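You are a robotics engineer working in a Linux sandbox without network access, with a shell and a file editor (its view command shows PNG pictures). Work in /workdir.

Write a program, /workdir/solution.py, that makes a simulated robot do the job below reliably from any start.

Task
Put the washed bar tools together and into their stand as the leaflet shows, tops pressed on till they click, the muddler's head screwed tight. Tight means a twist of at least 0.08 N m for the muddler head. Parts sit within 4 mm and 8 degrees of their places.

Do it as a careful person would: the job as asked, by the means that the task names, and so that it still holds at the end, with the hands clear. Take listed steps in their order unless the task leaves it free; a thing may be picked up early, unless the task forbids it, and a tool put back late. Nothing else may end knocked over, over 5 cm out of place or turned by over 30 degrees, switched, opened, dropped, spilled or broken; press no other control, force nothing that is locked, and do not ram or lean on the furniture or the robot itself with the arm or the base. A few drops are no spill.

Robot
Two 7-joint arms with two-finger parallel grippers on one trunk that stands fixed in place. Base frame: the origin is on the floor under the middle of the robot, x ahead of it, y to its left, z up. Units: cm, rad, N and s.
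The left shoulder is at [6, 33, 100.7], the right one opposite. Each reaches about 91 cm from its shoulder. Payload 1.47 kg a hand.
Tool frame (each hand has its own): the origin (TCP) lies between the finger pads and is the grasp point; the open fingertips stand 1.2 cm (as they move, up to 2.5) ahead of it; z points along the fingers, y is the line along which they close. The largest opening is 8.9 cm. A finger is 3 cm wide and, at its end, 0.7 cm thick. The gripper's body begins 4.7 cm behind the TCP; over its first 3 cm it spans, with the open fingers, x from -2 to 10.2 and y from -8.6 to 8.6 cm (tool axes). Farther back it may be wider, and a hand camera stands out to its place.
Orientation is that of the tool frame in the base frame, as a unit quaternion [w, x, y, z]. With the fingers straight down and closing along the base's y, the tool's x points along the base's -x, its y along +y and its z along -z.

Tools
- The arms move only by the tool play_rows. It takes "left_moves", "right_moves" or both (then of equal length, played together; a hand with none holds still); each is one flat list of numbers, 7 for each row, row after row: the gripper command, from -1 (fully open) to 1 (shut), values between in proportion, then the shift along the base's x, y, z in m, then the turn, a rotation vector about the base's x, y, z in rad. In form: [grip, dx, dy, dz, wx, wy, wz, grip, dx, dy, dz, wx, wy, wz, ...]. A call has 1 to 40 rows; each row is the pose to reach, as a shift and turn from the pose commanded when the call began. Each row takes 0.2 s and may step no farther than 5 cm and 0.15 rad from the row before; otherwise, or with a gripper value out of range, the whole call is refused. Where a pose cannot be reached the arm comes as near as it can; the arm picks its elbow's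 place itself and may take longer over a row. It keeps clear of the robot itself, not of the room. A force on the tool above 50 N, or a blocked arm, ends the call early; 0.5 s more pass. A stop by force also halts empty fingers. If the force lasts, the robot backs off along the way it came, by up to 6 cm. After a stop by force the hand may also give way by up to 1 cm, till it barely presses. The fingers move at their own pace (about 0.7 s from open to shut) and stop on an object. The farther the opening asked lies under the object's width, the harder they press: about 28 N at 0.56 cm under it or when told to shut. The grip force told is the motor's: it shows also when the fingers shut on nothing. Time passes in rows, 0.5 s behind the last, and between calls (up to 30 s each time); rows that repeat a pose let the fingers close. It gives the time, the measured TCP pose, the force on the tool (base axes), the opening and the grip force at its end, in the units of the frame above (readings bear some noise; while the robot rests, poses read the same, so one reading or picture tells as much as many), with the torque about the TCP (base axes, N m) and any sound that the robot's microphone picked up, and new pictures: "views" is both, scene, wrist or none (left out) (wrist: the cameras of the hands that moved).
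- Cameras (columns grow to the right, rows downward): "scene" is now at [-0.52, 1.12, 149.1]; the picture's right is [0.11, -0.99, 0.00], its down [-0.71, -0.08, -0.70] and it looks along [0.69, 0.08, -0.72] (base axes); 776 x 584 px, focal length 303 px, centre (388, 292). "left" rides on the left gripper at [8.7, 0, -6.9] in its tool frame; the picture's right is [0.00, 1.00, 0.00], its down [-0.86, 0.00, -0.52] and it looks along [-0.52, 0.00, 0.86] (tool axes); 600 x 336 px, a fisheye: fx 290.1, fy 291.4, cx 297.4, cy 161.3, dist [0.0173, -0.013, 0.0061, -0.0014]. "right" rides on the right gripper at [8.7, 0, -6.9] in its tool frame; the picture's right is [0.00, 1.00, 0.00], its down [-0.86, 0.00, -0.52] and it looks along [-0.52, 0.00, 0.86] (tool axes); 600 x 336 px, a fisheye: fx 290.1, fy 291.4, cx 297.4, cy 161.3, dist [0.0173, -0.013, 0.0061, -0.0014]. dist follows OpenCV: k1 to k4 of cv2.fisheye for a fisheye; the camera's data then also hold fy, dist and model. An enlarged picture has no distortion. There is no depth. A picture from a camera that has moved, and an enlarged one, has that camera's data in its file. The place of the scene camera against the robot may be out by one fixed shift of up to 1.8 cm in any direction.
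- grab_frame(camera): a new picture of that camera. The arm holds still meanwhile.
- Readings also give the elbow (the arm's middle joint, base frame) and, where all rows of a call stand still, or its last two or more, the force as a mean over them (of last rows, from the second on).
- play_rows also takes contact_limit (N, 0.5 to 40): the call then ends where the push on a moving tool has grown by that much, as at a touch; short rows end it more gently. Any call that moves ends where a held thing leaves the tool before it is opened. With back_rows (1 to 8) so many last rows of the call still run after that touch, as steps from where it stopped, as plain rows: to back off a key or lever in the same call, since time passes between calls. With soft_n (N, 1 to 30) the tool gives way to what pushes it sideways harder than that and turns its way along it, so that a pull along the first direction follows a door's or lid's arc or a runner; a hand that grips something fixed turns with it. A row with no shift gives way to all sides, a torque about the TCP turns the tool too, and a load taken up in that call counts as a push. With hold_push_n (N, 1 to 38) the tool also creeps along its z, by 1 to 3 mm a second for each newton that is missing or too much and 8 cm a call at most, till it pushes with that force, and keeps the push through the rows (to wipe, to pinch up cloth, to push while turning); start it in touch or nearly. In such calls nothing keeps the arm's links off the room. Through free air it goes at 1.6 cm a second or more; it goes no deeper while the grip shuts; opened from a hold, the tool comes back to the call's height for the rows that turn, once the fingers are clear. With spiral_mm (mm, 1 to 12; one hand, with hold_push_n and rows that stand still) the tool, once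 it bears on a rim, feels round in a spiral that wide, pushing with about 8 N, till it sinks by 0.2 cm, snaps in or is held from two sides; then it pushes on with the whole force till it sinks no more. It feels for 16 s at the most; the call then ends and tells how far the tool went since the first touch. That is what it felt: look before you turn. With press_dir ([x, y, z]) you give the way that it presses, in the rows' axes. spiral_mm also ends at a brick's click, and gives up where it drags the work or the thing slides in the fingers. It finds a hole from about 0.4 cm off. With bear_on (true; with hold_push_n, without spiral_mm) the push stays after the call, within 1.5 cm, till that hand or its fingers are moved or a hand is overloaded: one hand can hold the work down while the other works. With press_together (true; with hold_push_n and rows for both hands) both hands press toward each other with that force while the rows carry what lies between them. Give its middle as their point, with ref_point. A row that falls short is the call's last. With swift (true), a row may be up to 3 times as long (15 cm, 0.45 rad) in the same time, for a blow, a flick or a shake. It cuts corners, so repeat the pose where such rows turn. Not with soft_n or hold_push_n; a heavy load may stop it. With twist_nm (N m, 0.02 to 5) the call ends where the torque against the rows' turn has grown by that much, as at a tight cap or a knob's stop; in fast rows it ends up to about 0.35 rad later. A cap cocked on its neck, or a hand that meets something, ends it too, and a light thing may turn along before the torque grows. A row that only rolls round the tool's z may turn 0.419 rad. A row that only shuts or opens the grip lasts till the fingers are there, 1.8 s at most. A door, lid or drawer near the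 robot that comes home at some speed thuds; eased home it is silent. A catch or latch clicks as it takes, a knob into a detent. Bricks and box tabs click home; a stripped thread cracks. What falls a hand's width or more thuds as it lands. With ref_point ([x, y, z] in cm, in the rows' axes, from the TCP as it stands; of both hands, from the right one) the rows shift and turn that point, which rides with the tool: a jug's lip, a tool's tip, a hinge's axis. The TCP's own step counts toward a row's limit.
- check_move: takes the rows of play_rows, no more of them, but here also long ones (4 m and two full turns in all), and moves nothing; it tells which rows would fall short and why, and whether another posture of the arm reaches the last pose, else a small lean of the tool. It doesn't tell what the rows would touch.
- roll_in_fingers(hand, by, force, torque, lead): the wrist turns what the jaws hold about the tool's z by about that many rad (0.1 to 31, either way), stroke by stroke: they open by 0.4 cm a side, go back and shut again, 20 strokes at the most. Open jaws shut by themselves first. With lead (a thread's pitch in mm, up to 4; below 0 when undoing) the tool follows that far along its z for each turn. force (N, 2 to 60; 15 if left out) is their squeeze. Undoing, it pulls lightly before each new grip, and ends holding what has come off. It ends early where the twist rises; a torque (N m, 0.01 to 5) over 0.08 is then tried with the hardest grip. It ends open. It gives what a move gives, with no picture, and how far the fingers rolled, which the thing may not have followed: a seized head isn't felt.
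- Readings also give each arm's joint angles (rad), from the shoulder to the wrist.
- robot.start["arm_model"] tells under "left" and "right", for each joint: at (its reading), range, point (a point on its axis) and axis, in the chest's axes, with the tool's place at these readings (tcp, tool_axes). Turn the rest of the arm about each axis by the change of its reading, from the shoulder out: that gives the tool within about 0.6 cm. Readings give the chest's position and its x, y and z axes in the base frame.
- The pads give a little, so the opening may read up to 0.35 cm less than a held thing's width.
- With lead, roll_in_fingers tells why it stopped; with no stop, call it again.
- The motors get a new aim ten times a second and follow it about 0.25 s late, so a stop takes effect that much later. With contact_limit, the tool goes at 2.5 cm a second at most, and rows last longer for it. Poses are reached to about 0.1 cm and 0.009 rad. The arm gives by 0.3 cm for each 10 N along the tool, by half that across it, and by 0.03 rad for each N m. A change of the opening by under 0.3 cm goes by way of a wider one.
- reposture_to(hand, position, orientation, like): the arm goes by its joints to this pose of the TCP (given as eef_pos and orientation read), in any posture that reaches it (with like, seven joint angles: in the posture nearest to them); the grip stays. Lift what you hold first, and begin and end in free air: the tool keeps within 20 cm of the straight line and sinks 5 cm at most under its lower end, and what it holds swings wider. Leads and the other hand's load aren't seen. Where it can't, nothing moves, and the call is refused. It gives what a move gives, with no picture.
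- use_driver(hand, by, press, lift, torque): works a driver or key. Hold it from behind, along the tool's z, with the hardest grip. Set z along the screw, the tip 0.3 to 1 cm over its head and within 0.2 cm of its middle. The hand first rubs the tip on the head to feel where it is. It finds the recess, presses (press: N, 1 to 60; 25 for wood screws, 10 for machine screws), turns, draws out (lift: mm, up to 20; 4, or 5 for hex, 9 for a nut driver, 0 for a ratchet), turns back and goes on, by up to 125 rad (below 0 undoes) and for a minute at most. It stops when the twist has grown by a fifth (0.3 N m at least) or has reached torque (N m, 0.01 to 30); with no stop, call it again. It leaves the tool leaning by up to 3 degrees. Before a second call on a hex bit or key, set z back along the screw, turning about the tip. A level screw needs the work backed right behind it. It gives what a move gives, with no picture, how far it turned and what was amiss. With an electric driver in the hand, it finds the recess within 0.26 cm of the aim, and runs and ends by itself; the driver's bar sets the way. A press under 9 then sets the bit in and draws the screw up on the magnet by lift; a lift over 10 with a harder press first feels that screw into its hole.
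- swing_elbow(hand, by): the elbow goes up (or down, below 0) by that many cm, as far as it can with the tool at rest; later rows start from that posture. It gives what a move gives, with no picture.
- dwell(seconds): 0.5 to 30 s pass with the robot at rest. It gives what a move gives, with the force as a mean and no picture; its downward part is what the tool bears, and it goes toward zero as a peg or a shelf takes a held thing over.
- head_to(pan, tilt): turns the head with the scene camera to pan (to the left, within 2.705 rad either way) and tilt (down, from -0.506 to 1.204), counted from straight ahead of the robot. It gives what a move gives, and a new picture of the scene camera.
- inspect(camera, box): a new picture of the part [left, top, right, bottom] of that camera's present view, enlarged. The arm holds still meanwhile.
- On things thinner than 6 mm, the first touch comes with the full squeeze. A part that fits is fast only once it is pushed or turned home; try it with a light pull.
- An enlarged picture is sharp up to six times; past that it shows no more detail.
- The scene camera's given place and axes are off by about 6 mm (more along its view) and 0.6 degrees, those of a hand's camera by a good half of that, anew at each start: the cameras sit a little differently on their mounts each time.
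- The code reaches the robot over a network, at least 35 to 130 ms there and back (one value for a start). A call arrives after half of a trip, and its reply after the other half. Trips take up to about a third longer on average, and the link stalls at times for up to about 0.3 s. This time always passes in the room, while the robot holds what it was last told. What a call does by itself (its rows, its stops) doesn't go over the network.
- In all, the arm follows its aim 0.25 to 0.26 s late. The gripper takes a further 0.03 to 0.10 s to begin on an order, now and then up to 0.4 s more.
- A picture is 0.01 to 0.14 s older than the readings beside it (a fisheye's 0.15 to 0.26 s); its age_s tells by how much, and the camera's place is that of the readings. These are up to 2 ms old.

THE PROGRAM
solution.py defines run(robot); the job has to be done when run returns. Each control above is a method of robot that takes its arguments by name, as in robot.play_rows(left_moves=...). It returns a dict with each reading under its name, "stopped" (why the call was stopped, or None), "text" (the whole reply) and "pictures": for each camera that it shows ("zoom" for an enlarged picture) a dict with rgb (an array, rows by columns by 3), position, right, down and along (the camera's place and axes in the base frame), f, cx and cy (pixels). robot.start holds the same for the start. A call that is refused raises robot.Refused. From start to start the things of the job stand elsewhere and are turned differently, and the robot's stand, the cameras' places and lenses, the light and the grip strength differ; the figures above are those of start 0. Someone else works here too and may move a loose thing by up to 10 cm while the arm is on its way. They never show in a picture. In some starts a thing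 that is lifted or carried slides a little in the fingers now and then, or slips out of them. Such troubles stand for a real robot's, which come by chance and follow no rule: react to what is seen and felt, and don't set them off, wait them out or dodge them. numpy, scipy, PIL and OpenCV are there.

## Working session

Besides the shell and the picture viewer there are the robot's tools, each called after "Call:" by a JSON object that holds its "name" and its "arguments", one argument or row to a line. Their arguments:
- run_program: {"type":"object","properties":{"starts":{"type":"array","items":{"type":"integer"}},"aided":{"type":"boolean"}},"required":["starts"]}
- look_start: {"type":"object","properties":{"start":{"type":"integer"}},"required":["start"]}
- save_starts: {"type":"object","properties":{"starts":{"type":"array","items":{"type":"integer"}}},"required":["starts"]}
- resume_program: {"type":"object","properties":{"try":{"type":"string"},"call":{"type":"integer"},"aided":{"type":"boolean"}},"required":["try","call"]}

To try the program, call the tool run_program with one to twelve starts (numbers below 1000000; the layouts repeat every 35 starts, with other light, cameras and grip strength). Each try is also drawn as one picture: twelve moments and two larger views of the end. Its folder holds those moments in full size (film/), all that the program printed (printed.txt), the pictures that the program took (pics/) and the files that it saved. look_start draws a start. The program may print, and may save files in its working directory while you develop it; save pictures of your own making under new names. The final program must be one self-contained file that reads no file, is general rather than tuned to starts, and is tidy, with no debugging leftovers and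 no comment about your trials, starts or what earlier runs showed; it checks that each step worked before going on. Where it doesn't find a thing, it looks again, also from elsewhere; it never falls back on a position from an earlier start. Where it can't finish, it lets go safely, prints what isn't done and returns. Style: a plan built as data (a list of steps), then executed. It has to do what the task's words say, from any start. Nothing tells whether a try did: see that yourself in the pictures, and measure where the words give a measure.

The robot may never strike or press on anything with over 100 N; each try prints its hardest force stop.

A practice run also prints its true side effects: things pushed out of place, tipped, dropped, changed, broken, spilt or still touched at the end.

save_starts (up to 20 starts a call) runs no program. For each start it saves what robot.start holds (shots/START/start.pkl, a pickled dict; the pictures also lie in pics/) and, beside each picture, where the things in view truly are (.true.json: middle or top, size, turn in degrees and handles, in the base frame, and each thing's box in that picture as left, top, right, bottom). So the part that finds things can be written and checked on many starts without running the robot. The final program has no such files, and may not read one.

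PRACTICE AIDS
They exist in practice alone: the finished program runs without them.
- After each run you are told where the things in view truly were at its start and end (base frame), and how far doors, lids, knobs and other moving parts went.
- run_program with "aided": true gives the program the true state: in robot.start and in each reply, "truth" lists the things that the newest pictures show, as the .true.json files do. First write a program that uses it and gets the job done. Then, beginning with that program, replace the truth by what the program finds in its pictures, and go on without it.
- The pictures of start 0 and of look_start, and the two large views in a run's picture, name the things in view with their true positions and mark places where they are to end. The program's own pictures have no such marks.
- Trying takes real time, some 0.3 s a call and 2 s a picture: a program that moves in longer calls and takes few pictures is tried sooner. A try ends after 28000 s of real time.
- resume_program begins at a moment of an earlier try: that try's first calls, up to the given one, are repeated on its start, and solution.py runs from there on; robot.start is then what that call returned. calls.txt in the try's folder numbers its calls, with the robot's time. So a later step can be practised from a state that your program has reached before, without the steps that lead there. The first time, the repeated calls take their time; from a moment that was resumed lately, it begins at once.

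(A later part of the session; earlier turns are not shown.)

```bash
cd /workdir; ls; ls dev dev/src; wc -l dev/src/*; cat dev/build.sh; cat dev/case.py; cat dev/inject.py
```

```text
dev
pics
runs
shots
solution.py
start0
dev:
bak
base.py
base2.py
build.sh
cal0.pkl
cal011.pkl
cam.py
case.py
col.py
dd.py
drop.py
e1.py
e10.py
e2.py
e3.py
e4.py
e5.py
e6.py
e7.py
e8.py
e9.py
ed.py
f1.py
g1.py
g2.py
g3.py
g4.py
hook.py
inject.py
inst.py
k2.py
kin.py
lib.py
m1.py
m2.py
m3.py
prof.py
rp.py
sheet.py
src
stands.pkl
t1.py
t10.py
t2.py
t3.py
t4.py
t5.py
t6.py
t7.py
t8.py
t9.py
u1.py
u2.py
u3.py
u4.py
u5.py
u6.py
u7.py
v1.py
v2.py
v3.py
v4.py
var.py
w1.py
w2.py
w3.py
w4.py
w5.py

dev/src:
p1_geometry.py
p2_arm.py
p3_shapes.py
p4_vision.py
p5_world.py
p6_planner.py
p7_job.py
p8_plan.py
   183 dev/src/p1_geometry.py
   237 dev/src/p2_arm.py
   247 dev/src/p3_shapes.py
   391 dev/src/p4_vision.py
   345 dev/src/p5_world.py
   390 dev/src/p6_planner.py
   517 dev/src/p7_job.py
    65 dev/src/p8_plan.py
  2375 total
#!/bin/bash
# build.sh [final | extra files...]
cd /workdir/dev
if [ "$1" = final ]; then cat src/p*.py > ../solution.py; else cat src/p*.py hook.py "$@" > ../solution.py; fi
d=bak/$(date +%d_%H%M%S); mkdir -p $d; cp -r src hook.py $d/
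python3 -m py_compile ../solution.py && wc -l ../solution.py; rm -rf ../__pycache__
SEED = 0
CASES = [(('body', 'top', 'cap'), dict(body=1, top=1, cap=1), (0, 0, 35))]


# ---- development: let chosen parts fall on purpose, then recover through the normal program ----
import os, random
def _variant():
    for i in range(999):
        try: os.makedirs(f'/tmp/var/{i}'); return i
        except FileExistsError: pass
_carry = Hand.carry
def _carry2(hand, *path):
    name = hand.load.name; rnd = _S['rnd']
    if not _S['drops'].get(name): return _carry(hand, *path)
    _S['drops'][name] -= 1
    rows = polyline([hand.aim, *path], 1.0); k = rnd.randrange(len(rows))
    tip = rnd.choice(_S['tips'])
    if tip:
        k = rnd.randrange(max(1, len(rows) // 2))
    hand.move(*[p for p in path if norm(level(p.p - hand.aim.p)) < 0.1][:1], *polyline([hand.aim, *path], 6)[:1 + k // 6]) if False else hand.play(rows[:k + 1])
    if tip:
        axis = about_z(rnd.uniform(-70, 70)) @ hand.aim.R[:, 1]
        hand.move(hand.aim + 1.5 * UP, (hand.aim + 1.5 * UP).turned(turn(-axis * np.radians(tip)), hand.aim.p + 1.5 * UP))
    _say('DROP', name, k, 'tip', tip, _f(hand.pose @ hand.hold))
    op = min(hand.gap + 1.0, FULL_GAP); flat = [1 - 2 * op / FULL_GAP, 0, 0, 0, 0, 0, 0] * 4 + [1, 0, 0, 0, 0, 0, 0] * 4
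    stopped = hand.link.call('play_rows', **{f'{hand.name}_moves': flat})['stopped']
    hand._mind_load(stopped)
    return _carry(hand, *path)
Hand.carry = _carry2
_run3 = run
def run(robot):
    v = _variant(); _S['rnd'] = random.Random(v + SEED)
    parts, drops, _S['tips'] = CASES[v % len(CASES)]
    _S['drops'] = dict(drops); PLAN[:] = [s for s in PLAN if s.part in parts]
    _say('CASE', v, parts, drops); _run3(robot)
```

```bash
cd /workdir/dev/src; cat p1*.py p2*.py
```

```text
"""Assemble the bar tool set in its stand, in the order of the leaflet.

Lengths are in cm and angles in degrees unless a name says otherwise. Every
part is found by fitting the edges of its known shape to the pictures.
"""
import functools
import itertools
from collections import namedtuple

import cv2
import numpy as np
from scipy.spatial import cKDTree
from scipy.spatial.transform import Rotation

# --------------------------------------------------------------------------
# Geometry
# --------------------------------------------------------------------------

UP = np.array([0.0, 0.0, 1.0])


class Trouble(Exception):
    """A step did not go as planned; the message says what was seen or felt."""


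class Stuck(Trouble):
    """There is no way to do a step as things stand."""


def norm(v):
    return np.sqrt(np.einsum('...i,...i', v, v))


def unit(v):
    return v / (norm(v)[..., None] + 1e-12)


def level(v):
    return np.asarray(v) * [1, 1, 0]


def turn(rotvec):
    """Rotation matrix of a rotation vector (rad)."""
    return cv2.Rodrigues(np.asarray(rotvec, float))[0]


def rotvec(matrix):
    return Rotation.from_matrix(matrix).as_rotvec()


def about_z(degrees):
    return turn([0, 0, np.radians(degrees)])


def about_y(degrees):
    return turn([0, np.radians(degrees), 0])


def bearing(v):
    return np.degrees(np.arctan2(v[1], v[0]))


def wrapped(degrees, period=360):
    return (degrees + period / 2) % period - period / 2


def fan(step, count):
    """Angles to both sides of 0, smallest first."""
    return sorted(range(-count * step, count * step + 1, step), key=abs)


class Pose:
    """A position p and a rotation matrix R."""

    def __init__(self, p=(0, 0, 0), R=None):
        self.p = np.array(p, float)
        self.R = np.eye(3) if R is None else R

    def __matmul__(self, other):
        return Pose(self.apply(other.p), self.R @ other.R)

    def __add__(self, shift):
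        return Pose(self.p + shift, self.R)

    def inverse(self):
        R = np.linalg.inv(self.R)
        return Pose(-R @ self.p, R)

    def apply(self, points):
        return np.asarray(points) @ self.R.T + self.p

    def local(self, points):
        return (np.asarray(points) - self.p) @ self.R

    def at_height(self, z):
        return Pose([self.p[0], self.p[1], z], self.R)

    def turned(self, R, centre):
        return Pose(centre + R @ (self.p - centre), R @ self.R)

    @property
    def axis(self):
        return self.R[:, 2]

    @property
    def tilt(self):
        return np.degrees(np.arccos(np.clip(self.R[2, 2], -1, 1)))

    @property
    def yaw(self):
        return bearing(self.R[:, 1]) - 90


def spun(pose, degrees):
    return pose @ Pose(R=about_z(degrees))


def line(a, b, step, turn_step=0.13):
    """Poses from a (left out) to b, at most step cm and turn_step rad apart."""
    w = rotvec(b.R @ a.R.T)
    n = int(max(1, np.ceil(norm(b.p - a.p) / step), np.ceil(norm(w) / turn_step)))
    return [Pose(a.p + (b.p - a.p) * i / n, turn(w * i / n) @ a.R) for i in range(1, n + 1)]


def polyline(poses, step, turn_step=0.13):
    return [p for a, b in zip(poses, poses[1:]) for p in line(a, b, step, turn_step)]


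def attitude(heading, pitch):
    """Tool axes: fingers leaning from straight down toward heading, camera on top."""
    return about_z(heading) @ about_y(-pitch) @ np.diag([1.0, -1.0, -1.0])


class Boxes:
    """A rigid set of boxes, each given as (centre, axes, half sizes)."""

    def __init__(self, boxes):
        self.centres, self.axes, self.halves = (np.array(x, float) for x in zip(*boxes))
        self._rows = self.axes.transpose(2, 0, 1).copy()
        self._origins, self._halves = (self._rows * self.centres).sum(2)[..., None], self.halves.T[..., None]

    def _local(self, points):
        """The points' coordinates by axis, box and point."""
        return self._rows @ points.T - self._origins

    def distance(self, points):
        """Signed distance from each point to the nearest box."""
        d = np.abs(self._local(points)) - self._halves
        return (np.sqrt((np.maximum(d, 0) ** 2).sum(0)) + np.minimum(d.max(0), 0)).min(0)

    def hides(self, points, eye, margin=0.0):
        """Which points have a box between them and the eye; the eye's own housing does not count."""
        start, end, half = self._local(points), self._local(eye[None]), self._halves + margin
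        a, b = (-half - start) / (end - start + 1e-9), (half - start) / (end - start + 1e-9)
        crossed = np.maximum(np.minimum(a, b).max(0), 0) < np.minimum(np.maximum(a, b).min(0), 1)
        return (crossed & (np.abs(end) > half + 1).any(0)).any(0)

    def bounds(self):
        return self.skin.min(0), self.skin.max(0)

    def skin(self):
        points = []
        for centre, axes, half in zip(self.centres, self.axes, self.halves):
            grid = np.stack(np.meshgrid(*[np.linspace(-h, h, int(1.5 * h) + 2) for h in half]), -1)
            grid = grid.reshape(-1, 3)
            points.append(centre + grid[(np.abs(grid) > half - 1e-6).any(1)] @ axes.T)
        return np.vstack(points)


def box(low, high):
    low, high = np.array(low, float), np.array(high, float)
    return (low + high) / 2, np.eye(3), (high - low) / 2


def bar(a, b, half_width, half_thickness, across=(1.0, 0.0, 0.0)):
    a, b = np.array(a, float), np.array(b, float)
    along = unit(b - a)
    across = unit(across - (along @ across) * along)
    axes = np.column_stack([across, np.cross(along, across), along])
    return (a + b) / 2, axes, (half_width, half_thickness, norm(b - a) / 2)


# --------------------------------------------------------------------------
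# Arms and grippers
# --------------------------------------------------------------------------

FULL_GAP = 8.9
FINGER_HALF_WIDTH = 1.5
EASY_POSTURE = np.array([0.0, -0.2, 0.0, 1.9, 0.0, 1.0, 0.0])
LEVEL_POSTURE = np.array([-0.08, 0.72, 0.66, 1.9, -2.8, 0.9, 2.6])
GAPS = (0, 1, 2.2, 4.5, 6.7, 8.9)


def fingertip(gap):
    """How far the fingertips stand ahead of the TCP."""
    return np.interp(gap, GAPS, (2.45, 2.55, 2.55, 2.45, 2.0, 1.2))


@functools.lru_cache(64)
def gripper(gap):
    """The gripper's shape in the tool frame: fingers, their links, body, camera and wrist."""
    tip, y = fingertip(gap), gap / 2
    link_y = np.interp(gap, GAPS, (5.1, 5.6, 6.2, 7.2, 7.9, 8.6))
    link_z = np.interp(gap, GAPS, (-3.7, -3.9, -4.1, -4.6, -5.6, -6.9))
    boxes = [box([-2.3, -5.1, -8], [2.3, 5.1, -4.7]), box([-3.7, -5.1, -16], [3.7, 5.1, -8]),
             box([-5.8, -1.6, -12.2], [-3, 1.6, -8.1]), box([-3.8, -3.8, -29], [3.8, 5.5, -16]),
             box([7.4, -1.7, -10], [11.1, 1.7, -6.4]), bar([3.7, 0, -12.5], [9.2, 0, -9], 1.2, 1, (0, 1, 0))]
    for s in (1, -1):
        boxes += [bar([0, s * (y + 0.45), tip], [0, s * (y + 0.45), tip - 2], FINGER_HALF_WIDTH, 0.45),
                  bar([0, s * (y + 0.75), tip - 2], [0, s * (y + 0.75), tip - 5], FINGER_HALF_WIDTH, 0.75),
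                  bar([0, s * (y + 1), tip - 4.5], [0, s * (link_y - 0.3), link_z - 0.3], 0.9, 0.6),
                  bar([0, s * (link_y - 0.6), link_z], [0, s * 4.3, -9.5], 0.9, 0.6)]
    return Boxes(boxes)


class Kinematics:
    """One arm's joints, and how they follow the tool."""

    def __init__(self, model, chest):
        self.zero = np.array(model['at'])
        self.low, self.high = np.array(model['range']).T
        self.points = chest.apply(model['point'])
        self.axes = unit(np.array(model['axis'])) @ chest.R.T
        self.tool = chest @ Pose(model['tcp'], np.array(model['tool_axes']).T)
        self.shoulder = self.points[0]

    def forward(self, q):
        """The tool's pose, and a point on and the direction of each joint's axis."""
        R, t = np.eye(3), np.zeros(3)
        points, axes = np.empty((7, 3)), np.empty((7, 3))
        for i, (point, axis, angle) in enumerate(zip(self.points, self.axes, q - self.zero)):
            points[i], axes[i] = R @ point + t, R @ axis
            R = R @ turn(axis * angle)
            t = points[i] - R @ point
        return Pose(t, R) @ self.tool, points, axes

    def solve(self, pose, q, rounds=60):
        """The joint angles nearest to q that give the pose, or None."""
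        for _ in range(rounds):
            tool, points, axes = self.forward(q)
            error = np.r_[(pose.p - tool.p) / 30, rotvec(pose.R @ tool.R.T)]
            if norm(error) < 2e-3:
                return q
            J = np.vstack([np.cross(axes, tool.p - points).T / 30, axes.T])
            dq = J.T @ np.linalg.solve(J @ J.T + 1e-3 * np.eye(6), error)
            q = np.clip(q + dq * min(1, 0.3 / np.abs(dq).max()), self.low, self.high)
        return None

    def limbs(self, q):
        """The shape of the arm from the shoulder to the wrist."""
        tool, points, _ = self.forward(q)
        joints = [points[1], points[3], points[5], tool.apply([0, 0, -24])]
        return Boxes([bar(a, b, 5.5, 5.5, (0.1, 1, 0.1)) for a, b in zip(joints, joints[1:])])

    def easy(self, q):
        """Whether a posture keeps off the joints' stops and off full stretch."""
        return (q > self.low + 0.08).all() and (q < self.high - 0.08).all() and q[3] > 0.62

    def follow(self, q, poses):
        """The postures along a row of poses, or None where the arm cannot follow smoothly."""
        postures = []
        for pose in poses:
            new = self.solve(pose, q, 8)
            if new is None or not self.easy(new) or np.abs(new - q).max() > 0.6:
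                return None
            q = new
            postures.append(q)
        return postures


class Link:
    """The connection to the robot; keeps its newest readings and what it heard."""

    def __init__(self, robot):
        self.robot = robot
        self.readings = robot.start
        self.sounds = []

    def call(self, name, **arguments):
        try:
            reply = getattr(self.robot, name)(**arguments)
        except self.robot.Refused as refusal:
            raise Trouble(f'{name} was refused: {refusal}') from None
        if 'left_eef_pos' in reply:
            self.readings = reply
        for text in reply['text'].splitlines():
            if text.startswith('heard:'):
                self.sounds += text[6:].replace(',', ' ').split()
        return reply


class Hand:
    """One arm with its gripper, and the thing it holds (load, whose pose in the tool frame is hold)."""

    def __init__(self, link, name):
        start = link.readings
        self.link, self.name = link, name
        self.side = 1 if name == 'left' else -1
        chest = Pose(start['chest position'], np.array(start['chest axes']).T)
        self.arm = Kinematics(start['arm_model'][name], chest)
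        self.aim, self.opening = self.pose, FULL_GAP
        self.load, self.hold, self.load_width = None, None, 0
        self.way_out, self.free_opening, self.origin = None, FULL_GAP, None

    def reading(self, what):
        return np.array(self.link.readings[f'{self.name}_{what}'], float)

    @property
    def pose(self):
        w, x, y, z = self.reading('orientation')
        return Pose(self.reading('eef_pos'), Rotation.from_quat([x, y, z, w]).as_matrix())

    @property
    def gap(self):
        return round(float(self.reading('finger_gap')), 2)

    @property
    def joints(self):
        return self.reading('joint angles')

    def heading_to(self, point):
        return bearing(point - self.arm.shoulder)

    def pinch(self, pose):
        """The point of a part's axis that is nearest to the middle of the pads."""
        return pose.apply(pose.local(self.pose.apply([0, 0, 1.5]))[2] * UP)

    def take(self, thing):
        """Note that the fingers hold the thing, and have brought its axis midway between them."""
        tool, pose = self.pose, thing.pose
        closing, pinch = tool.R[:, 1], self.pinch(pose)
        pose = pose.turned(turn(np.cross(closing, pose.axis) * (closing @ pose.axis)), pinch)
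        thing.pose = pose + closing * (closing @ (tool.p - pinch))
        self.load, self.hold, self.load_width = thing, tool.inverse() @ thing.pose, self.gap

    def _mind_load(self, stopped):
        thing = self.load
        if thing:
            thing.pose = self.pose @ self.hold
            if self.gap < 0.45 * self.load_width or 'left the tool' in (stopped or ''):
                self.load = None
                thing.lose(astray=True)
                raise Trouble(f'the {thing.name} left the fingers')

    def play(self, poses, opening=None, **options):
        """Pass through the poses, one a row. Returns why it stopped, or None."""
        if opening is not None:
            self.opening = min(opening, FULL_GAP)
        stopped = None
        while poses and not stopped:
            batch, poses = poses[:40], poses[40:]
            rows = [np.r_[1 - 2 * self.opening / FULL_GAP, (pose.p - self.aim.p) / 100,
                          rotvec(pose.R @ self.aim.R.T)] for pose in batch]
            stopped = self.link.call('play_rows', **{f'{self.name}_moves': np.ravel(rows).tolist()},
                                     **options)['stopped']
            self.aim = self.pose if stopped or 'hold_push_n' in options else batch[-1]
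            self._mind_load(stopped)
        return stopped

    def _arrive(self, pose, stopped=None):
        miss = norm(self.pose.p - pose.p)
        if miss > 0.6:
            self.aim = self.pose
        if stopped or miss > 2.0:
            raise Trouble(f'the {self.name} hand stopped: {stopped or "it fell short"}')

    def _touch(self, rows, force):
        stopped = self.play(rows, contact_limit=force)
        if stopped and 'as much as was asked' not in stopped:
            raise Trouble(f'the {self.name} hand stopped: {stopped}')
        return bool(stopped)

    def move(self, *poses, opening=None):
        """Go through free air by straight lines, and check that the tool got there."""
        rows = []
        for a, b in zip([self.aim, *poses], poses):
            rows += rows[-1:] + line(a, b, 2.5 if self.load else 4.0)
        self._arrive(poses[-1], self.play(rows, opening))

    def carry(self, *poses):
        """Take the load gently along straight lines; False if it touched something, and has backed off."""
        rows = [self.aim, *polyline([self.aim, *poses], 2.0)]
        if self._touch(rows[1:], 4):
            self.move(rows[max(0, np.argmin([norm(row.p - self.pose.p) for row in rows]) - 1)])
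            return False
        self._arrive(poses[-1])
        return True

    def rise(self, z):
        """Go up to a height, or as near to it as the arm gets."""
        if self.aim.p[2] < z:
            self.play(line(self.aim, self.aim.at_height(z), 4.0))
            self.aim = self.pose

    def feel(self, shift, force, step):
        """Go slowly by a shift; True if something was touched on the way."""
        return self._touch(line(self.aim, self.aim + shift, step), force)

    def grip(self, opening):
        self.play([self.aim], opening)

    def trim(self, tip, goal, tolerance=0.05):
        """Take up the joints' play: bring tip (tool frame) to goal."""
        for _ in range(4):
            error = goal - self.pose.apply(tip)
            if norm(error * [1, 1, 0.25]) < tolerance:
                return
            self.move(self.aim + error * max(0.65, 1 - 0.1 / norm(error)))

    def swing(self, pose, posture):
        """Go to a pose by the joints, ending in the given posture."""
        x, y, z, w = Rotation.from_matrix(pose.R).as_quat()
        stopped = self.link.call('reposture_to', hand=self.name, position=pose.p.tolist(),
                                 orientation=[w, x, y, z], like=list(posture))['stopped']
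        self.aim = self.pose if stopped else pose
        self._mind_load(stopped)
        if stopped:
            raise Trouble(f'the {self.name} hand stopped: {stopped}')
```

```bash
cd /workdir/dev/src; cat p3*.py; cat p8*.py; cat ../hook.py
```

```text
# --------------------------------------------------------------------------
# The shapes of the things
# --------------------------------------------------------------------------

COUNTER = 80.0
HOLE_DEPTH = 3.2


def circle(radius, step):
    """Unit vectors round the z axis, about step apart at this radius."""
    a = np.linspace(0, 2 * np.pi, int(2 * np.pi * radius / step) + 6, endpoint=False)
    return np.c_[np.cos(a), np.sin(a), np.zeros_like(a)]


# Bounds on log(red / green), log(blue / green) and log(brightness / the picture's median).
COLOURS = {
    'brass': ((0.1, 0.7), (-2.6, -0.6), (-1.6, 9)), 'yellow': ((0.05, 0.45), (-9, -1.25), (-1, 9)),
    'wood': ((0.28, 0.75), (-1.4, -0.5), (-1.5, 0.5)), 'dark wood': ((0.2, 0.9), (-1.1, -0.12), (-9, -0.25)),
    'red glass': ((0.28, 2.0), (-1.3, 0.0), (-9, 0.3)), 'red': ((0.65, 9), (-0.7, 0.2), (-1.2, 9)),
    'cream': ((-0.05, 0.35), (-0.75, 0.05), (-1, 9)), 'white': ((-0.08, 0.25), (-0.55, 0.1), (-0.6, 9)),
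    'steel': ((-0.12, 0.24), (-0.55, 0.12), (-1.3, 9)), 'green': ((-9, 0.05), (-9, -0.45), (-9, 9)),
    'black': ((-0.3, 0.4), (-0.6, 0.3), (-9, -0.8)),
}


class Turned:
    """A turned part: its profile (height, radius) from the foot up, the corners (by number) or other circles
    that show all round, its colours as (from height, to height, name), and a blade on its end if it has one.
    """

    def __init__(self, profile, rings=(), colours=(), blade=None):
        self.z, self.r = np.array([(profile[0][0], 0), *profile, (profile[-1][0], 0)], float).T
        self.z += 1e-5 * np.arange(len(self.z))
        self.rings, self.colours, self.blade = rings, colours, blade
        self.normals = unit(np.c_[np.diff(self.z), -np.diff(self.r)])
        self.skin, self.skin_normals = self._surface(0.45 if self.r.max() < 4 else 0.9)
        self.length, self.radius = self.skin[:, 2].max(), max(self.r.max(), self.skin[:, 1].max())
        self.centre, self.bound = self.length / 2 * UP, np.hypot(self.length / 2, self.radius)

    def radius_at(self, z):
        return np.interp(z, self.z[1:-1], self.r[1:-1], left=0, right=0)

    def sag(self, axes):
        """How far the lowest point lies under the middle, for each direction of the axis."""
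        return (norm(axes[:, :2])[:, None] * self.r - axes[:, 2:] * (self.z - self.length / 2)).max(1)

    def depth(self, points):
        """How far each point lies inside."""
        return self.radius_at(points[:, 2]) - norm(points[:, :2])

    def _surface(self, step):
        points, normals = [self.z[-1] * UP[None]], [UP[None]]
        for z0, z1, r0, r1, (out, up) in zip(self.z, self.z[1:], self.r, self.r[1:], self.normals):
            for t in np.linspace(0, 1, int(np.hypot(z1 - z0, r1 - r0) / step) + 1, endpoint=False):
                r = r0 + t * (r1 - r0)
                c = circle(r, step)
                points.append(r * c + (z0 + t * (z1 - z0)) * UP)
                normals.append(out * c + up * UP)
        if self.blade:
            points.append(self.blade.outward(self.blade.disc.skin))
            normals.append(unit(self.blade.disc.skin_normals @ self.blade.axes.T))
        return np.vstack(points), np.vstack(normals)

    def patches(self, eye):
        """For each band of colour, some points on it that face the eye."""
        facing = self.skin[(unit(eye - self.skin) * self.skin_normals).sum(1) > 0.35]
        for low, high, colour in self.colours:
            points = facing[(facing[:, 2] > low) & (facing[:, 2] < high)]
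            yield colour, points[np.linspace(0, len(points) - 1, min(len(points), 24)).astype(int)]

    def edges(self, eye, step):
        """Points on the edges that show from the eye, and the edges' directions."""
        points, tangents = [], []
        reach, facing = np.hypot(eye[0], eye[1]) + 1e-9, np.arctan2(eye[1], eye[0])
        for z0, z1, r0, r1, (out, up) in zip(self.z, self.z[1:], self.r, self.r[1:], self.normals):
            cosine = (r0 - up * (eye[2] - z0) / out) / reach if out > 0.01 else 2
            if abs(cosine) < 1:
                n = int(np.hypot(z1 - z0, r1 - r0) / step) + 1
                t = (np.arange(n)[:, None] + 0.5) / n
                for a in (facing + np.arccos(cosine), facing - np.arccos(cosine)):
                    c = np.array([np.cos(a), np.sin(a), 0])
                    a0, a1 = r0 * c + z0 * UP, r1 * c + z1 * UP
                    points.append(a0 + t * (a1 - a0))
                    tangents.append(np.tile(unit(a1 - a0), (n, 1)))
        corners = list(zip(self.z[1:-1], self.r[1:-1]))
        for i, (z, r) in enumerate(corners + [ring for ring in self.rings if isinstance(ring, tuple)]):
            c = circle(r, step)
            if i < len(corners) and i not in self.rings:
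                front = [out * (c @ eye - r) + up * (eye[2] - z) > 0 for out, up in self.normals[i:i + 2]]
                c = c[front[0] != front[1]]
            points.append(r * c + z * UP)
            tangents.append(np.c_[-c[:, 1], c[:, 0], c[:, 2]])
        points, tangents = np.vstack(points), np.vstack(tangents)
        shown = ~self.hides(points, eye, -0.04)
        points, tangents = points[shown], tangents[shown]
        if self.blade:
            rim, along = self.blade.disc.edges(self.blade.inward(eye), step)
            points, tangents = np.vstack([points, self.blade.outward(rim)]), np.vstack([tangents, along @ self.blade.axes.T])
        return points, tangents

    def hides(self, points, eye, margin=0.0):
        """Which points have this part between them and the eye."""
        way = unit(eye - points) + 1e-9
        t = (self.z[1:-1] - points[:, 2:]) / way[:, 2:]
        crossings = points[:, None, :2] + t[..., None] * way[:, None, :2]
        hidden = ((t > 0.1) & (norm(crossings) < self.r[1:-1] + margin)).any(1)
        t = -(points[:, :2] * way[:, :2]).sum(1) / (way[:, :2] ** 2).sum(1)
        nearest = points + np.maximum(t, 0.2)[:, None] * way
        radius = self.radius_at(nearest[:, 2])
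        hidden |= (radius > 0) & (norm(nearest[:, :2]) < radius + margin)
        if self.blade:
            hidden |= self.blade.disc.hides(self.blade.inward(points), self.blade.inward(eye), margin)
        return hidden


class Blade:
    """A disc or lens, narrowed by a factor, that faces along a part's x with its middle at a height."""

    def __init__(self, disc, narrowing, height):
        self.disc = disc
        self.axes = np.array([[0, 0, 1], [narrowing, 0, 0], [0, 1, 0]], float)
        self.origin = np.array([-disc.length / 2, 0, height])

    def outward(self, points):
        return points @ self.axes.T + self.origin

    def inward(self, points):
        return (points - self.origin) @ np.linalg.inv(self.axes).T


def lens(half_thickness, radius):
    return Turned([(half_thickness * (np.sin(a) - np.sin(-1.35)), radius * np.cos(a))
                   for a in np.linspace(-1.35, 1.35, 9)])


Hole = namedtuple('Hole', 'x y radius')


class Block:
    """A block with holes in its top; the origin lies in the top, x points away from the robot."""

    def __init__(self, low, high, height, holes):
        self.low, self.high, self.height = np.array(low), np.array(high), height
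        self.holes = {name: Hole(*hole) for name, hole in holes.items()}
        self.solid = Boxes([box([*low, -height], [*high, 0])])
        self.skin = self.solid.skin
        self.centre, self.bound = self.solid.centres[0], norm(self.solid.halves[0])

    def seat(self, name, depth):
        """The point that lies this deep in the hole of this name."""
        hole = self.holes[name]
        return np.array([hole.x, hole.y, -depth])

    def depth(self, points):
        """How far each point lies inside."""
        off_holes = [np.maximum(norm(points[:, :2] - [hole.x, hole.y]) - hole.radius, -HOLE_DEPTH - points[:, 2])
                     for hole in self.holes.values()]
        return np.min([-self.solid.distance(points), *off_holes], 0)

    def patches(self, eye):
        return ()

    def edges(self, eye, step):
        points, tangents = [], []
        for hole in self.holes.values():
            c = circle(hole.radius, step)
            points.append(hole.radius * c + [hole.x, hole.y, 0])
            tangents.append(np.c_[-c[:, 1], c[:, 0], c[:, 2]])
        (x0, y0), (x1, y1) = self.low, self.high
        corners = np.array([[x0, y0, 0], [x1, y0, 0], [x1, y1, 0], [x0, y1, 0]])
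        for a, b in zip(corners, np.roll(corners, 1, 0)):
            t = np.linspace(0.02, 0.98, int(norm(b - a) / step / 2))[:, None]
            points.append(a + t * (b - a))
            tangents.append(np.tile(unit(b - a), (len(t), 1)))
        return np.vstack(points), np.vstack(tangents)

    def hides(self, points, eye, margin=0.0):
        return self.solid.hides(points, eye, -0.03)


SYRUP = [(0, 2.5), (10.7, 2.5), (13.3, 1.25), (15.3, 1.25)]
SHAPES = {
    'stand': Block((-8.2, -14.6), (7.8, 11.0), height=4.0, holes={
        'body': (3.4, 7.2, 2.6), 'julep': (6, 0, 0.66), 'stirrer 1': (6, -6.8, 0.5), 'stirrer 2': (6, -12.2, 0.5),
        'bottle': (0, 0, 2.0), 'handle': (0, -6.4, 1.2), 'reamer': (0, -12.2, 0.95),
        'large thimble': (-5.2, 8.2, 1.8), 'small thimble': (-5.8, 3.0, 1.4), 'pick 1': (-6.2, -2.0, 0.265),
        'pick 2': (-6.2, -5.6, 0.265), 'pick 3': (-6.2, -9.2, 0.265), 'pick 4': (-6.2, -12.8, 0.265)}),
    'rack': Block((-23.7, -5.5), (1.75, 5.5), height=3.8, holes={
        'julep': (0, 0, 0.66), 'stirrer 1': (-6.05, 3.5, 0.5), 'stirrer 2': (-6.05, -3.5, 0.5),
        'pick 1': (-16.9, 3.5, 0.265), 'pick 2': (-16.9, -3.5, 0.265), 'pick 3': (-11.5, 3.5, 0.265),
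        'pick 4': (-11.5, -3.5, 0.265), 'pourer': (-22.0, 3.5, 0.68), 'spare': (-22.0, -3.5, 0.9)}),
    'body': Turned([(0, 2.27), (9.8, 2.83)], [1], [(1, 9.5, 'brass')]),
    'top': Turned([(0, 2.36), (0.65, 2.4), (0.7, 2.8), (1.5, 2.85), (2.3, 2.65), (3.0, 2.35), (3.7, 1.27),
                   (4.95, 1.27), (5.1, 1.12)], [8], [(1, 5.2, 'brass')]),
    'cap': Turned([(0, 1.57), (2.0, 1.57), (2.1, 1.44)], [2, (0, 1.3)], [(0.3, 2.2, 'brass')]),
    'bottle': Turned([(0, 1.9), (5.7, 1.9), (6.8, 1.68), (7.85, 1.05), (9.6, 1.05)], [1, 4, (3.3, 1.9), (9.6, 0.66)],
                     [(0.3, 3.1, 'red glass'), (3.5, 5.5, 'cream'), (5.9, 9.5, 'red glass')]),
    'pourer': Turned([(0, 0.43), (0.2, 0.55), (1.3, 0.55), (1.3, 1.02), (2.3, 1.02), (2.3, 0.38), (4.5, 0.2)], [4, 6],
                     [(1.4, 4.6, 'steel')]),
    'handle': Turned([(0, 1.1), (12.33, 1.1), (12.43, 1.05), (12.43, 0.38), (13.7, 0.38), (13.8, 0.31)], [2, 5],
                     [(0.5, 12, 'dark wood')]),
    'head': Turned([(0, 1.35), (2.3, 1.35), (2.6, 1.12)], [1, (0, 0.42)], [(0.3, 2.7, 'white')]),
    'reamer': Turned([(0, 0.83), (8, 0.83), (8, 1.62), (9.2, 1.62), (11.3, 1.05), (12.6, 0.2)], [],
                     [(0.5, 7.5, 'wood'), (8.2, 12.4, 'yellow')]),
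    'large thimble': Turned([(0, 1.7), (6.6, 1.7)], [1], [(0.5, 6.5, 'steel')]),
    'small thimble': Turned([(0, 1.3), (5.4, 1.3)], [1], [(0.5, 5.3, 'steel')]),
    'pick': Turned([(0, 0.1), (0.5, 0.17), (7.65, 0.17), (7.65, 0.59), (8.65, 0.59), (9, 0.24)], [4, 5],
                   [(7.9, 9.1, 'red')]),
    'stirrer': Turned([(0, 0.4), (4.1, 0.4), (4.5, 0.27), (15.2, 0.27)], [], [(0.5, 18.5, 'brass')],
                      Blade(lens(0.25, 1.8), 0.6, 16.9)),
    'julep': Turned([(0, 0.42), (0.15, 0.57), (8.4, 0.57), (9, 0.35)], [], [(0.5, 8.5, 'black')],
                    Blade(Turned([(0, 2.48), (0.2, 2.48)], [0, 1]), 1, 11.5)),
    'red syrup': Turned(SYRUP, [(5.3, 2.5), (9.1, 2.5)], [(0.3, 4.5, 'red glass'), (9.5, 12.5, 'red glass')]),
    'green syrup': Turned(SYRUP, [(5.3, 2.5), (9.1, 2.5)], [(0.3, 4.5, 'green'), (9.5, 12.5, 'green')]),
    'carafe': Turned([(0, 5.15), (3, 5.45), (11.1, 3.55), (11.1, 5.1), (11.6, 5.1), (11.6, 1.95), (18.75, 5.7)],
                     [4, 6], [(12, 18.7, 'cream')]),
    'kettle': Turned([(0, 8.8), (2, 8.8), (2, 8.1), (21.3, 5.9), (23.8, 2)], [1, 3], [(0.2, 1.9, 'black')]),
    'cup': Turned([(0, 3), (2.5, 4.7), (6.45, 5.5)], [2]),
}


class Thing:
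    """A named thing and where it is believed to be (None while that is unknown).

    A faint thing is one that was missed in a picture although it had not moved. One that is astray may lie at any
    tilt. A block's pose follows the close views of the hand that works at it; its anchor is where the head sees it.
    """

    def __init__(self, name, pose=None):
        self.name, self.pose, self.last_pose, self.anchor = name, pose, None, None
        self.faint, self.astray, self.searches = False, False, 0
        self.kind = name.rstrip(' 1234')
        self.shape = SHAPES[self.kind]

    @property
    def middle(self):
        return self.pose.apply(self.shape.centre)

    def cloud(self):
        return self.pose.apply(self.shape.skin)

    def lose(self, astray=False):
        self.last_pose, self.pose, self.astray, self.searches = self.pose, None, astray, 0

    def on_counter(self):
        return isinstance(self.shape, Turned) and self.cloud()[:, 2].min() < COUNTER + 0.3


# --------------------------------------------------------------------------
# The plan
# --------------------------------------------------------------------------

Step = namedtuple('Step', 'action part')
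PLAN = [
    Step(Job.put, 'body'),
    Step(Job.press_on, 'top'),
    Step(Job.press_on, 'cap'),
    Step(Job.put, 'stirrer 2'),
    Step(Job.put, 'julep'),
    Step(Job.put, 'stirrer 1'),
    Step(Job.put, 'reamer'),
    Step(Job.put, 'handle'),
    Step(Job.put, 'bottle'),
    Step(Job.press_on, 'pourer'),
    Step(Job.put, 'head'),
    Step(Job.screw, 'head'),
    Step(Job.put, 'large thimble'),
    Step(Job.put, 'small thimble'),
    Step(Job.put, 'pick 1'),
    Step(Job.put, 'pick 2'),
    Step(Job.put, 'pick 3'),
    Step(Job.put, 'pick 4'),
]
ATTEMPTS, ROUNDS = 6, 3


def is_done(job, step):
    thing = job.world[step.part]
    return job.world.in_place(thing) and (step.action is Job.put or thing in job.fastened)


def is_ready(job, step):
    """Whether the step's part is in sight, and what it goes on is in place."""
    thing = job.world[step.part]
    host = job.world.goal(thing).host
    return thing.pose and (not host or job.world.in_place(host))


def attempt(job, step):
    """Try a step once, and look at what has come of it; False if there is no use in trying again for now."""
    trouble = job.safely(step.action, job, job.world[step.part])
    job.safely(job.lookout.keep_track)
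    return not isinstance(trouble, Stuck)


def run(robot):
    job = Job(robot)
    try:
        job.begin()
        for _ in range(ROUNDS):
            for step in PLAN:
                for _ in range(ATTEMPTS):
                    if is_done(job, step) or not is_ready(job, step) or not attempt(job, step):
                        break
            job.safely(job.lookout.last_look)
            if all(is_done(job, step) for step in PLAN):
                break
    except Trouble as trouble:
        print(f'stopped: {trouble}')
    undone = [f'{step.action.__name__} {step.part}' for step in PLAN if not is_done(job, step)]
    print('not done: ' + ', '.join(undone) if undone else 'all done')


# ---- development hook: logging only ----
import pickle as _pk, time as _tm, traceback as _tb, builtins as _bi
_S = dict(job=None, log=[], t0=_tm.time(), out=open('trace.txt', 'w'))
def _say(*a):
    job = _S['job']
    _bi.print('#%d t%.0f' % (len(_S['log']), job.link.readings.get('t', 0) if job else 0), *a, file=_S['out'], flush=True)
def print(*a):
    _say('PRINT', *a); _bi.print('#%d' % len(_S['log']), *a)
def _P(p): return None if p is None else (p.p.copy(), p.R.copy())
def _f(p): return 'None' if p is None else '[%.2f %.2f %.2f] tilt %.1f yaw %.0f' % (*p.p, p.tilt, p.yaw)
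def _snap():
    j = _S['job']
    return dict(things={n: _P(t.pose) for n, t in j.world.things.items()}, mounts={n: _P(c.mount) for n, c in j.eyes.cameras.items()},
                hands={h.name: (h.load and h.load.name, _P(h.hold), _P(h.aim)) for h in j.hands}, fast=[t.name for t in j.fastened])
_call = Link.call
def _call2(self, name, **k):
    snap = _snap()
    try: r = _call(self, name, **k)
    except Trouble as e:
        _say('REFUSED', name, e); raise
    rec = {a: b for a, b in r.items() if a != 'pictures'}
    rec['pictures'] = {c: {a: b for a, b in p.items() if a != 'rgb'} for c, p in (r.get('pictures') or {}).items()}
    _S['log'].append(dict(name=name, args=k, reply=rec, snap=snap))
    heard = [l for l in r['text'].splitlines() if l.startswith('heard')]
    if heard or r.get('stopped') or 'hold_push_n' in k or 'twist_nm' in k:
        h = 'left' if 'left_moves' in k or k.get('hand') == 'left' else 'right'
        _say('  ', name, h, {a: b for a, b in k.items() if 'moves' not in a and a != 'press_dir'}, heard, (r.get('stopped') or '')[:90], r.get(h + '_eef_pos'), 'F', r.get(h + '_wrist_force'), 'T', r.get(h + '_torque'), 'g', r.get(h + '_finger_gap'))
    return r
Link.call = _call2
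def _wrap(cls, name, show):
    old = getattr(cls, name)
    def new(*a, **k):
        t = _tm.time(); r = old(*a, **k)
        try:
            s = show(r, *a, **k)
            if s: _say(name, s, '(%.0fs)' % (_tm.time() - t))
        except Exception: _say(_tb.format_exc())
        return r
    setattr(cls, name, new)
def _truth(thing, n=2):
    if not thing.pose: return ''
    T = [t for e in _S['log'][-n:][::-1] for t in e['reply'].get('truth') or []]
    T = [t for t in T if thing.kind.split()[-1] in t['name']]
    t = min(T, key=lambda t: norm(np.array(t['centre']) - thing.middle), default=None)
    return '' if not t else 'TRUE d%s yaw %s %s' % (np.round(thing.middle - t['centre'], 2), t['yaw'] + 90, {a: b for a, b in t.items() if 'tilt' in a or 'lean' in a})
def _way(w): return '%s p%.0f h%.0f r%.1f o%.1f' % (w.hand.name, 180 - w.tool.tilt, bearing(w.tool.axis), w.room, w.opening)
_fit = fit
def fit(*a, **k):
    r = _fit(*a, **k); _S['best'] = max(_S.get('best', -1), r.score); _S['n'] = _S.get('n', 0) + 1; _S['last'] = r.score; return r
_rl = World.refit_load
def _rl2(self, hand, views):
    old = hand.pose @ hand.hold; _S['best'] = -1; _S['n'] = 0
    try: _rl(self, hand, views)
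    finally:
        new = hand.pose @ hand.hold
        _say('in hand', hand.load.name, _f(new), 'moved', np.round(new.p - old.p, 2), 'score %.2f n%d' % (_S['best'], _S['n']), _truth(hand.load))
World.refit_load = _rl2
_wrap(Planner, 'transfer', lambda r, s, thing, *a: thing.name + ' ' + (_way(r.pick) + ' -> ' + _way(r.place) if r else 'NONE'))
_wrap(Planner, 'rescue', lambda r, s, thing, *a: thing.name + ' ' + _f(thing.pose) + ' ' + (_way(r.pick) + ' -> ' + _way(r.place) + ' m%.1f w%.2f ' % (r.grip.merit, r.grip.width) + (r.goal.base.name if r.goal.base else _f(r.goal.pose)) if r else 'NONE'))
_wrap(World, 'fit_fallen', lambda r, s, thing, head, close, point: '%s at %s views %d: %s score %.2f' % (thing.name, np.round(point, 1), len(close), _f(r.pose), r.score))
_wrap(Lookout, 'hunt', lambda r, s, thing, head: '%s %s %s' % (thing.name, _f(thing.pose), _truth(thing, 8)))
_wrap(Hand, 'carry', lambda r, *a: '' if r else 'BUMP')
_wrap(Planner, 'screwing', lambda r, *a: ' | '.join(_way(w) + ' arc %d' % w.arc for w in r) if r else 'NONE')
_rf = World.refit
def _rf2(*a, **k):
    r = _rf(*a, **k); _S['last'] = r.score; return r
World.refit = _rf2
_wrap(Lookout, 'confirm', lambda r, s, hand, thing: '%s %s score %.2f %s stand %s' % (thing.name, _f(thing.pose), _S['last'], _truth(thing), np.round(s.world.stand.pose.p[:2], 2)))
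_id = Lookout.identify
def _id2(s, views):
    m = s.world.missing(); t = _tm.time(); _id(s, views)
    if m: _say('identify', [(x.name, _f(x.pose), x.faint) for x in m] if len(m) < 6 else [x.name for x in s.world.missing()], '(%.0fs)' % (_tm.time() - t))
Lookout.identify = _id2
_wrap(Job, 'twist', lambda r, s, *a: '%.3f screwed %d' % (r, s.screwed))
_wrap(Lookout, 'last_look', lambda r, s: 'missing %s' % [t.name for t in s.world.missing()])
_wrap(Lookout, 'survey', lambda r, s: '\n' + '\n'.join('      %s %s' % (n, _f(t.pose)) for n, t in s.world.things.items()))
_wrap(Job, 'lower', lambda r, s, hand, goal: '%s %s short %.2f off %s' % (hand.load.name, r, s.short_of(hand, goal), np.round(((hand.pose @ hand.hold).p - goal.pose.p)[:2], 2)))
_wrap(Job, 'close_on', lambda r, s, hand, thing, width: '%s gap %.2f of %.2f F%s' % (thing.name, hand.gap, width, hand.reading('wrist_force')))
_init = Job.__init__
def _init2(self, robot):
    _init(self, robot); _S['job'] = self
Job.__init__ = _init2
_att = attempt
def attempt(job, step):
    _say('=====', step.action.__name__, step.part); r = _att(job, step); _dump(job.link.robot); return r
def _dump(robot):
    st = {a: b for a, b in robot.start.items() if a != 'pictures'}
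    st['pictures'] = {c: {a: b for a, b in p.items() if a != 'rgb'} for c, p in robot.start['pictures'].items()}
    _pk.dump(dict(start=st, log=_S['log'], end=_snap()), open('log.pkl', 'wb'))
_run = run
def run(robot):
    try: _run(robot)
    except Exception:
        _say(_tb.format_exc()); _bi.print(_tb.format_exc()[-400:])
    finally:
        import resource; _dump(robot); _say('real time %.0f s cpu %.0f s mem %.0f MB' % (_tm.time() - _S['t0'], _tm.process_time(), resource.getrusage(0).ru_maxrss / 1e3))
```

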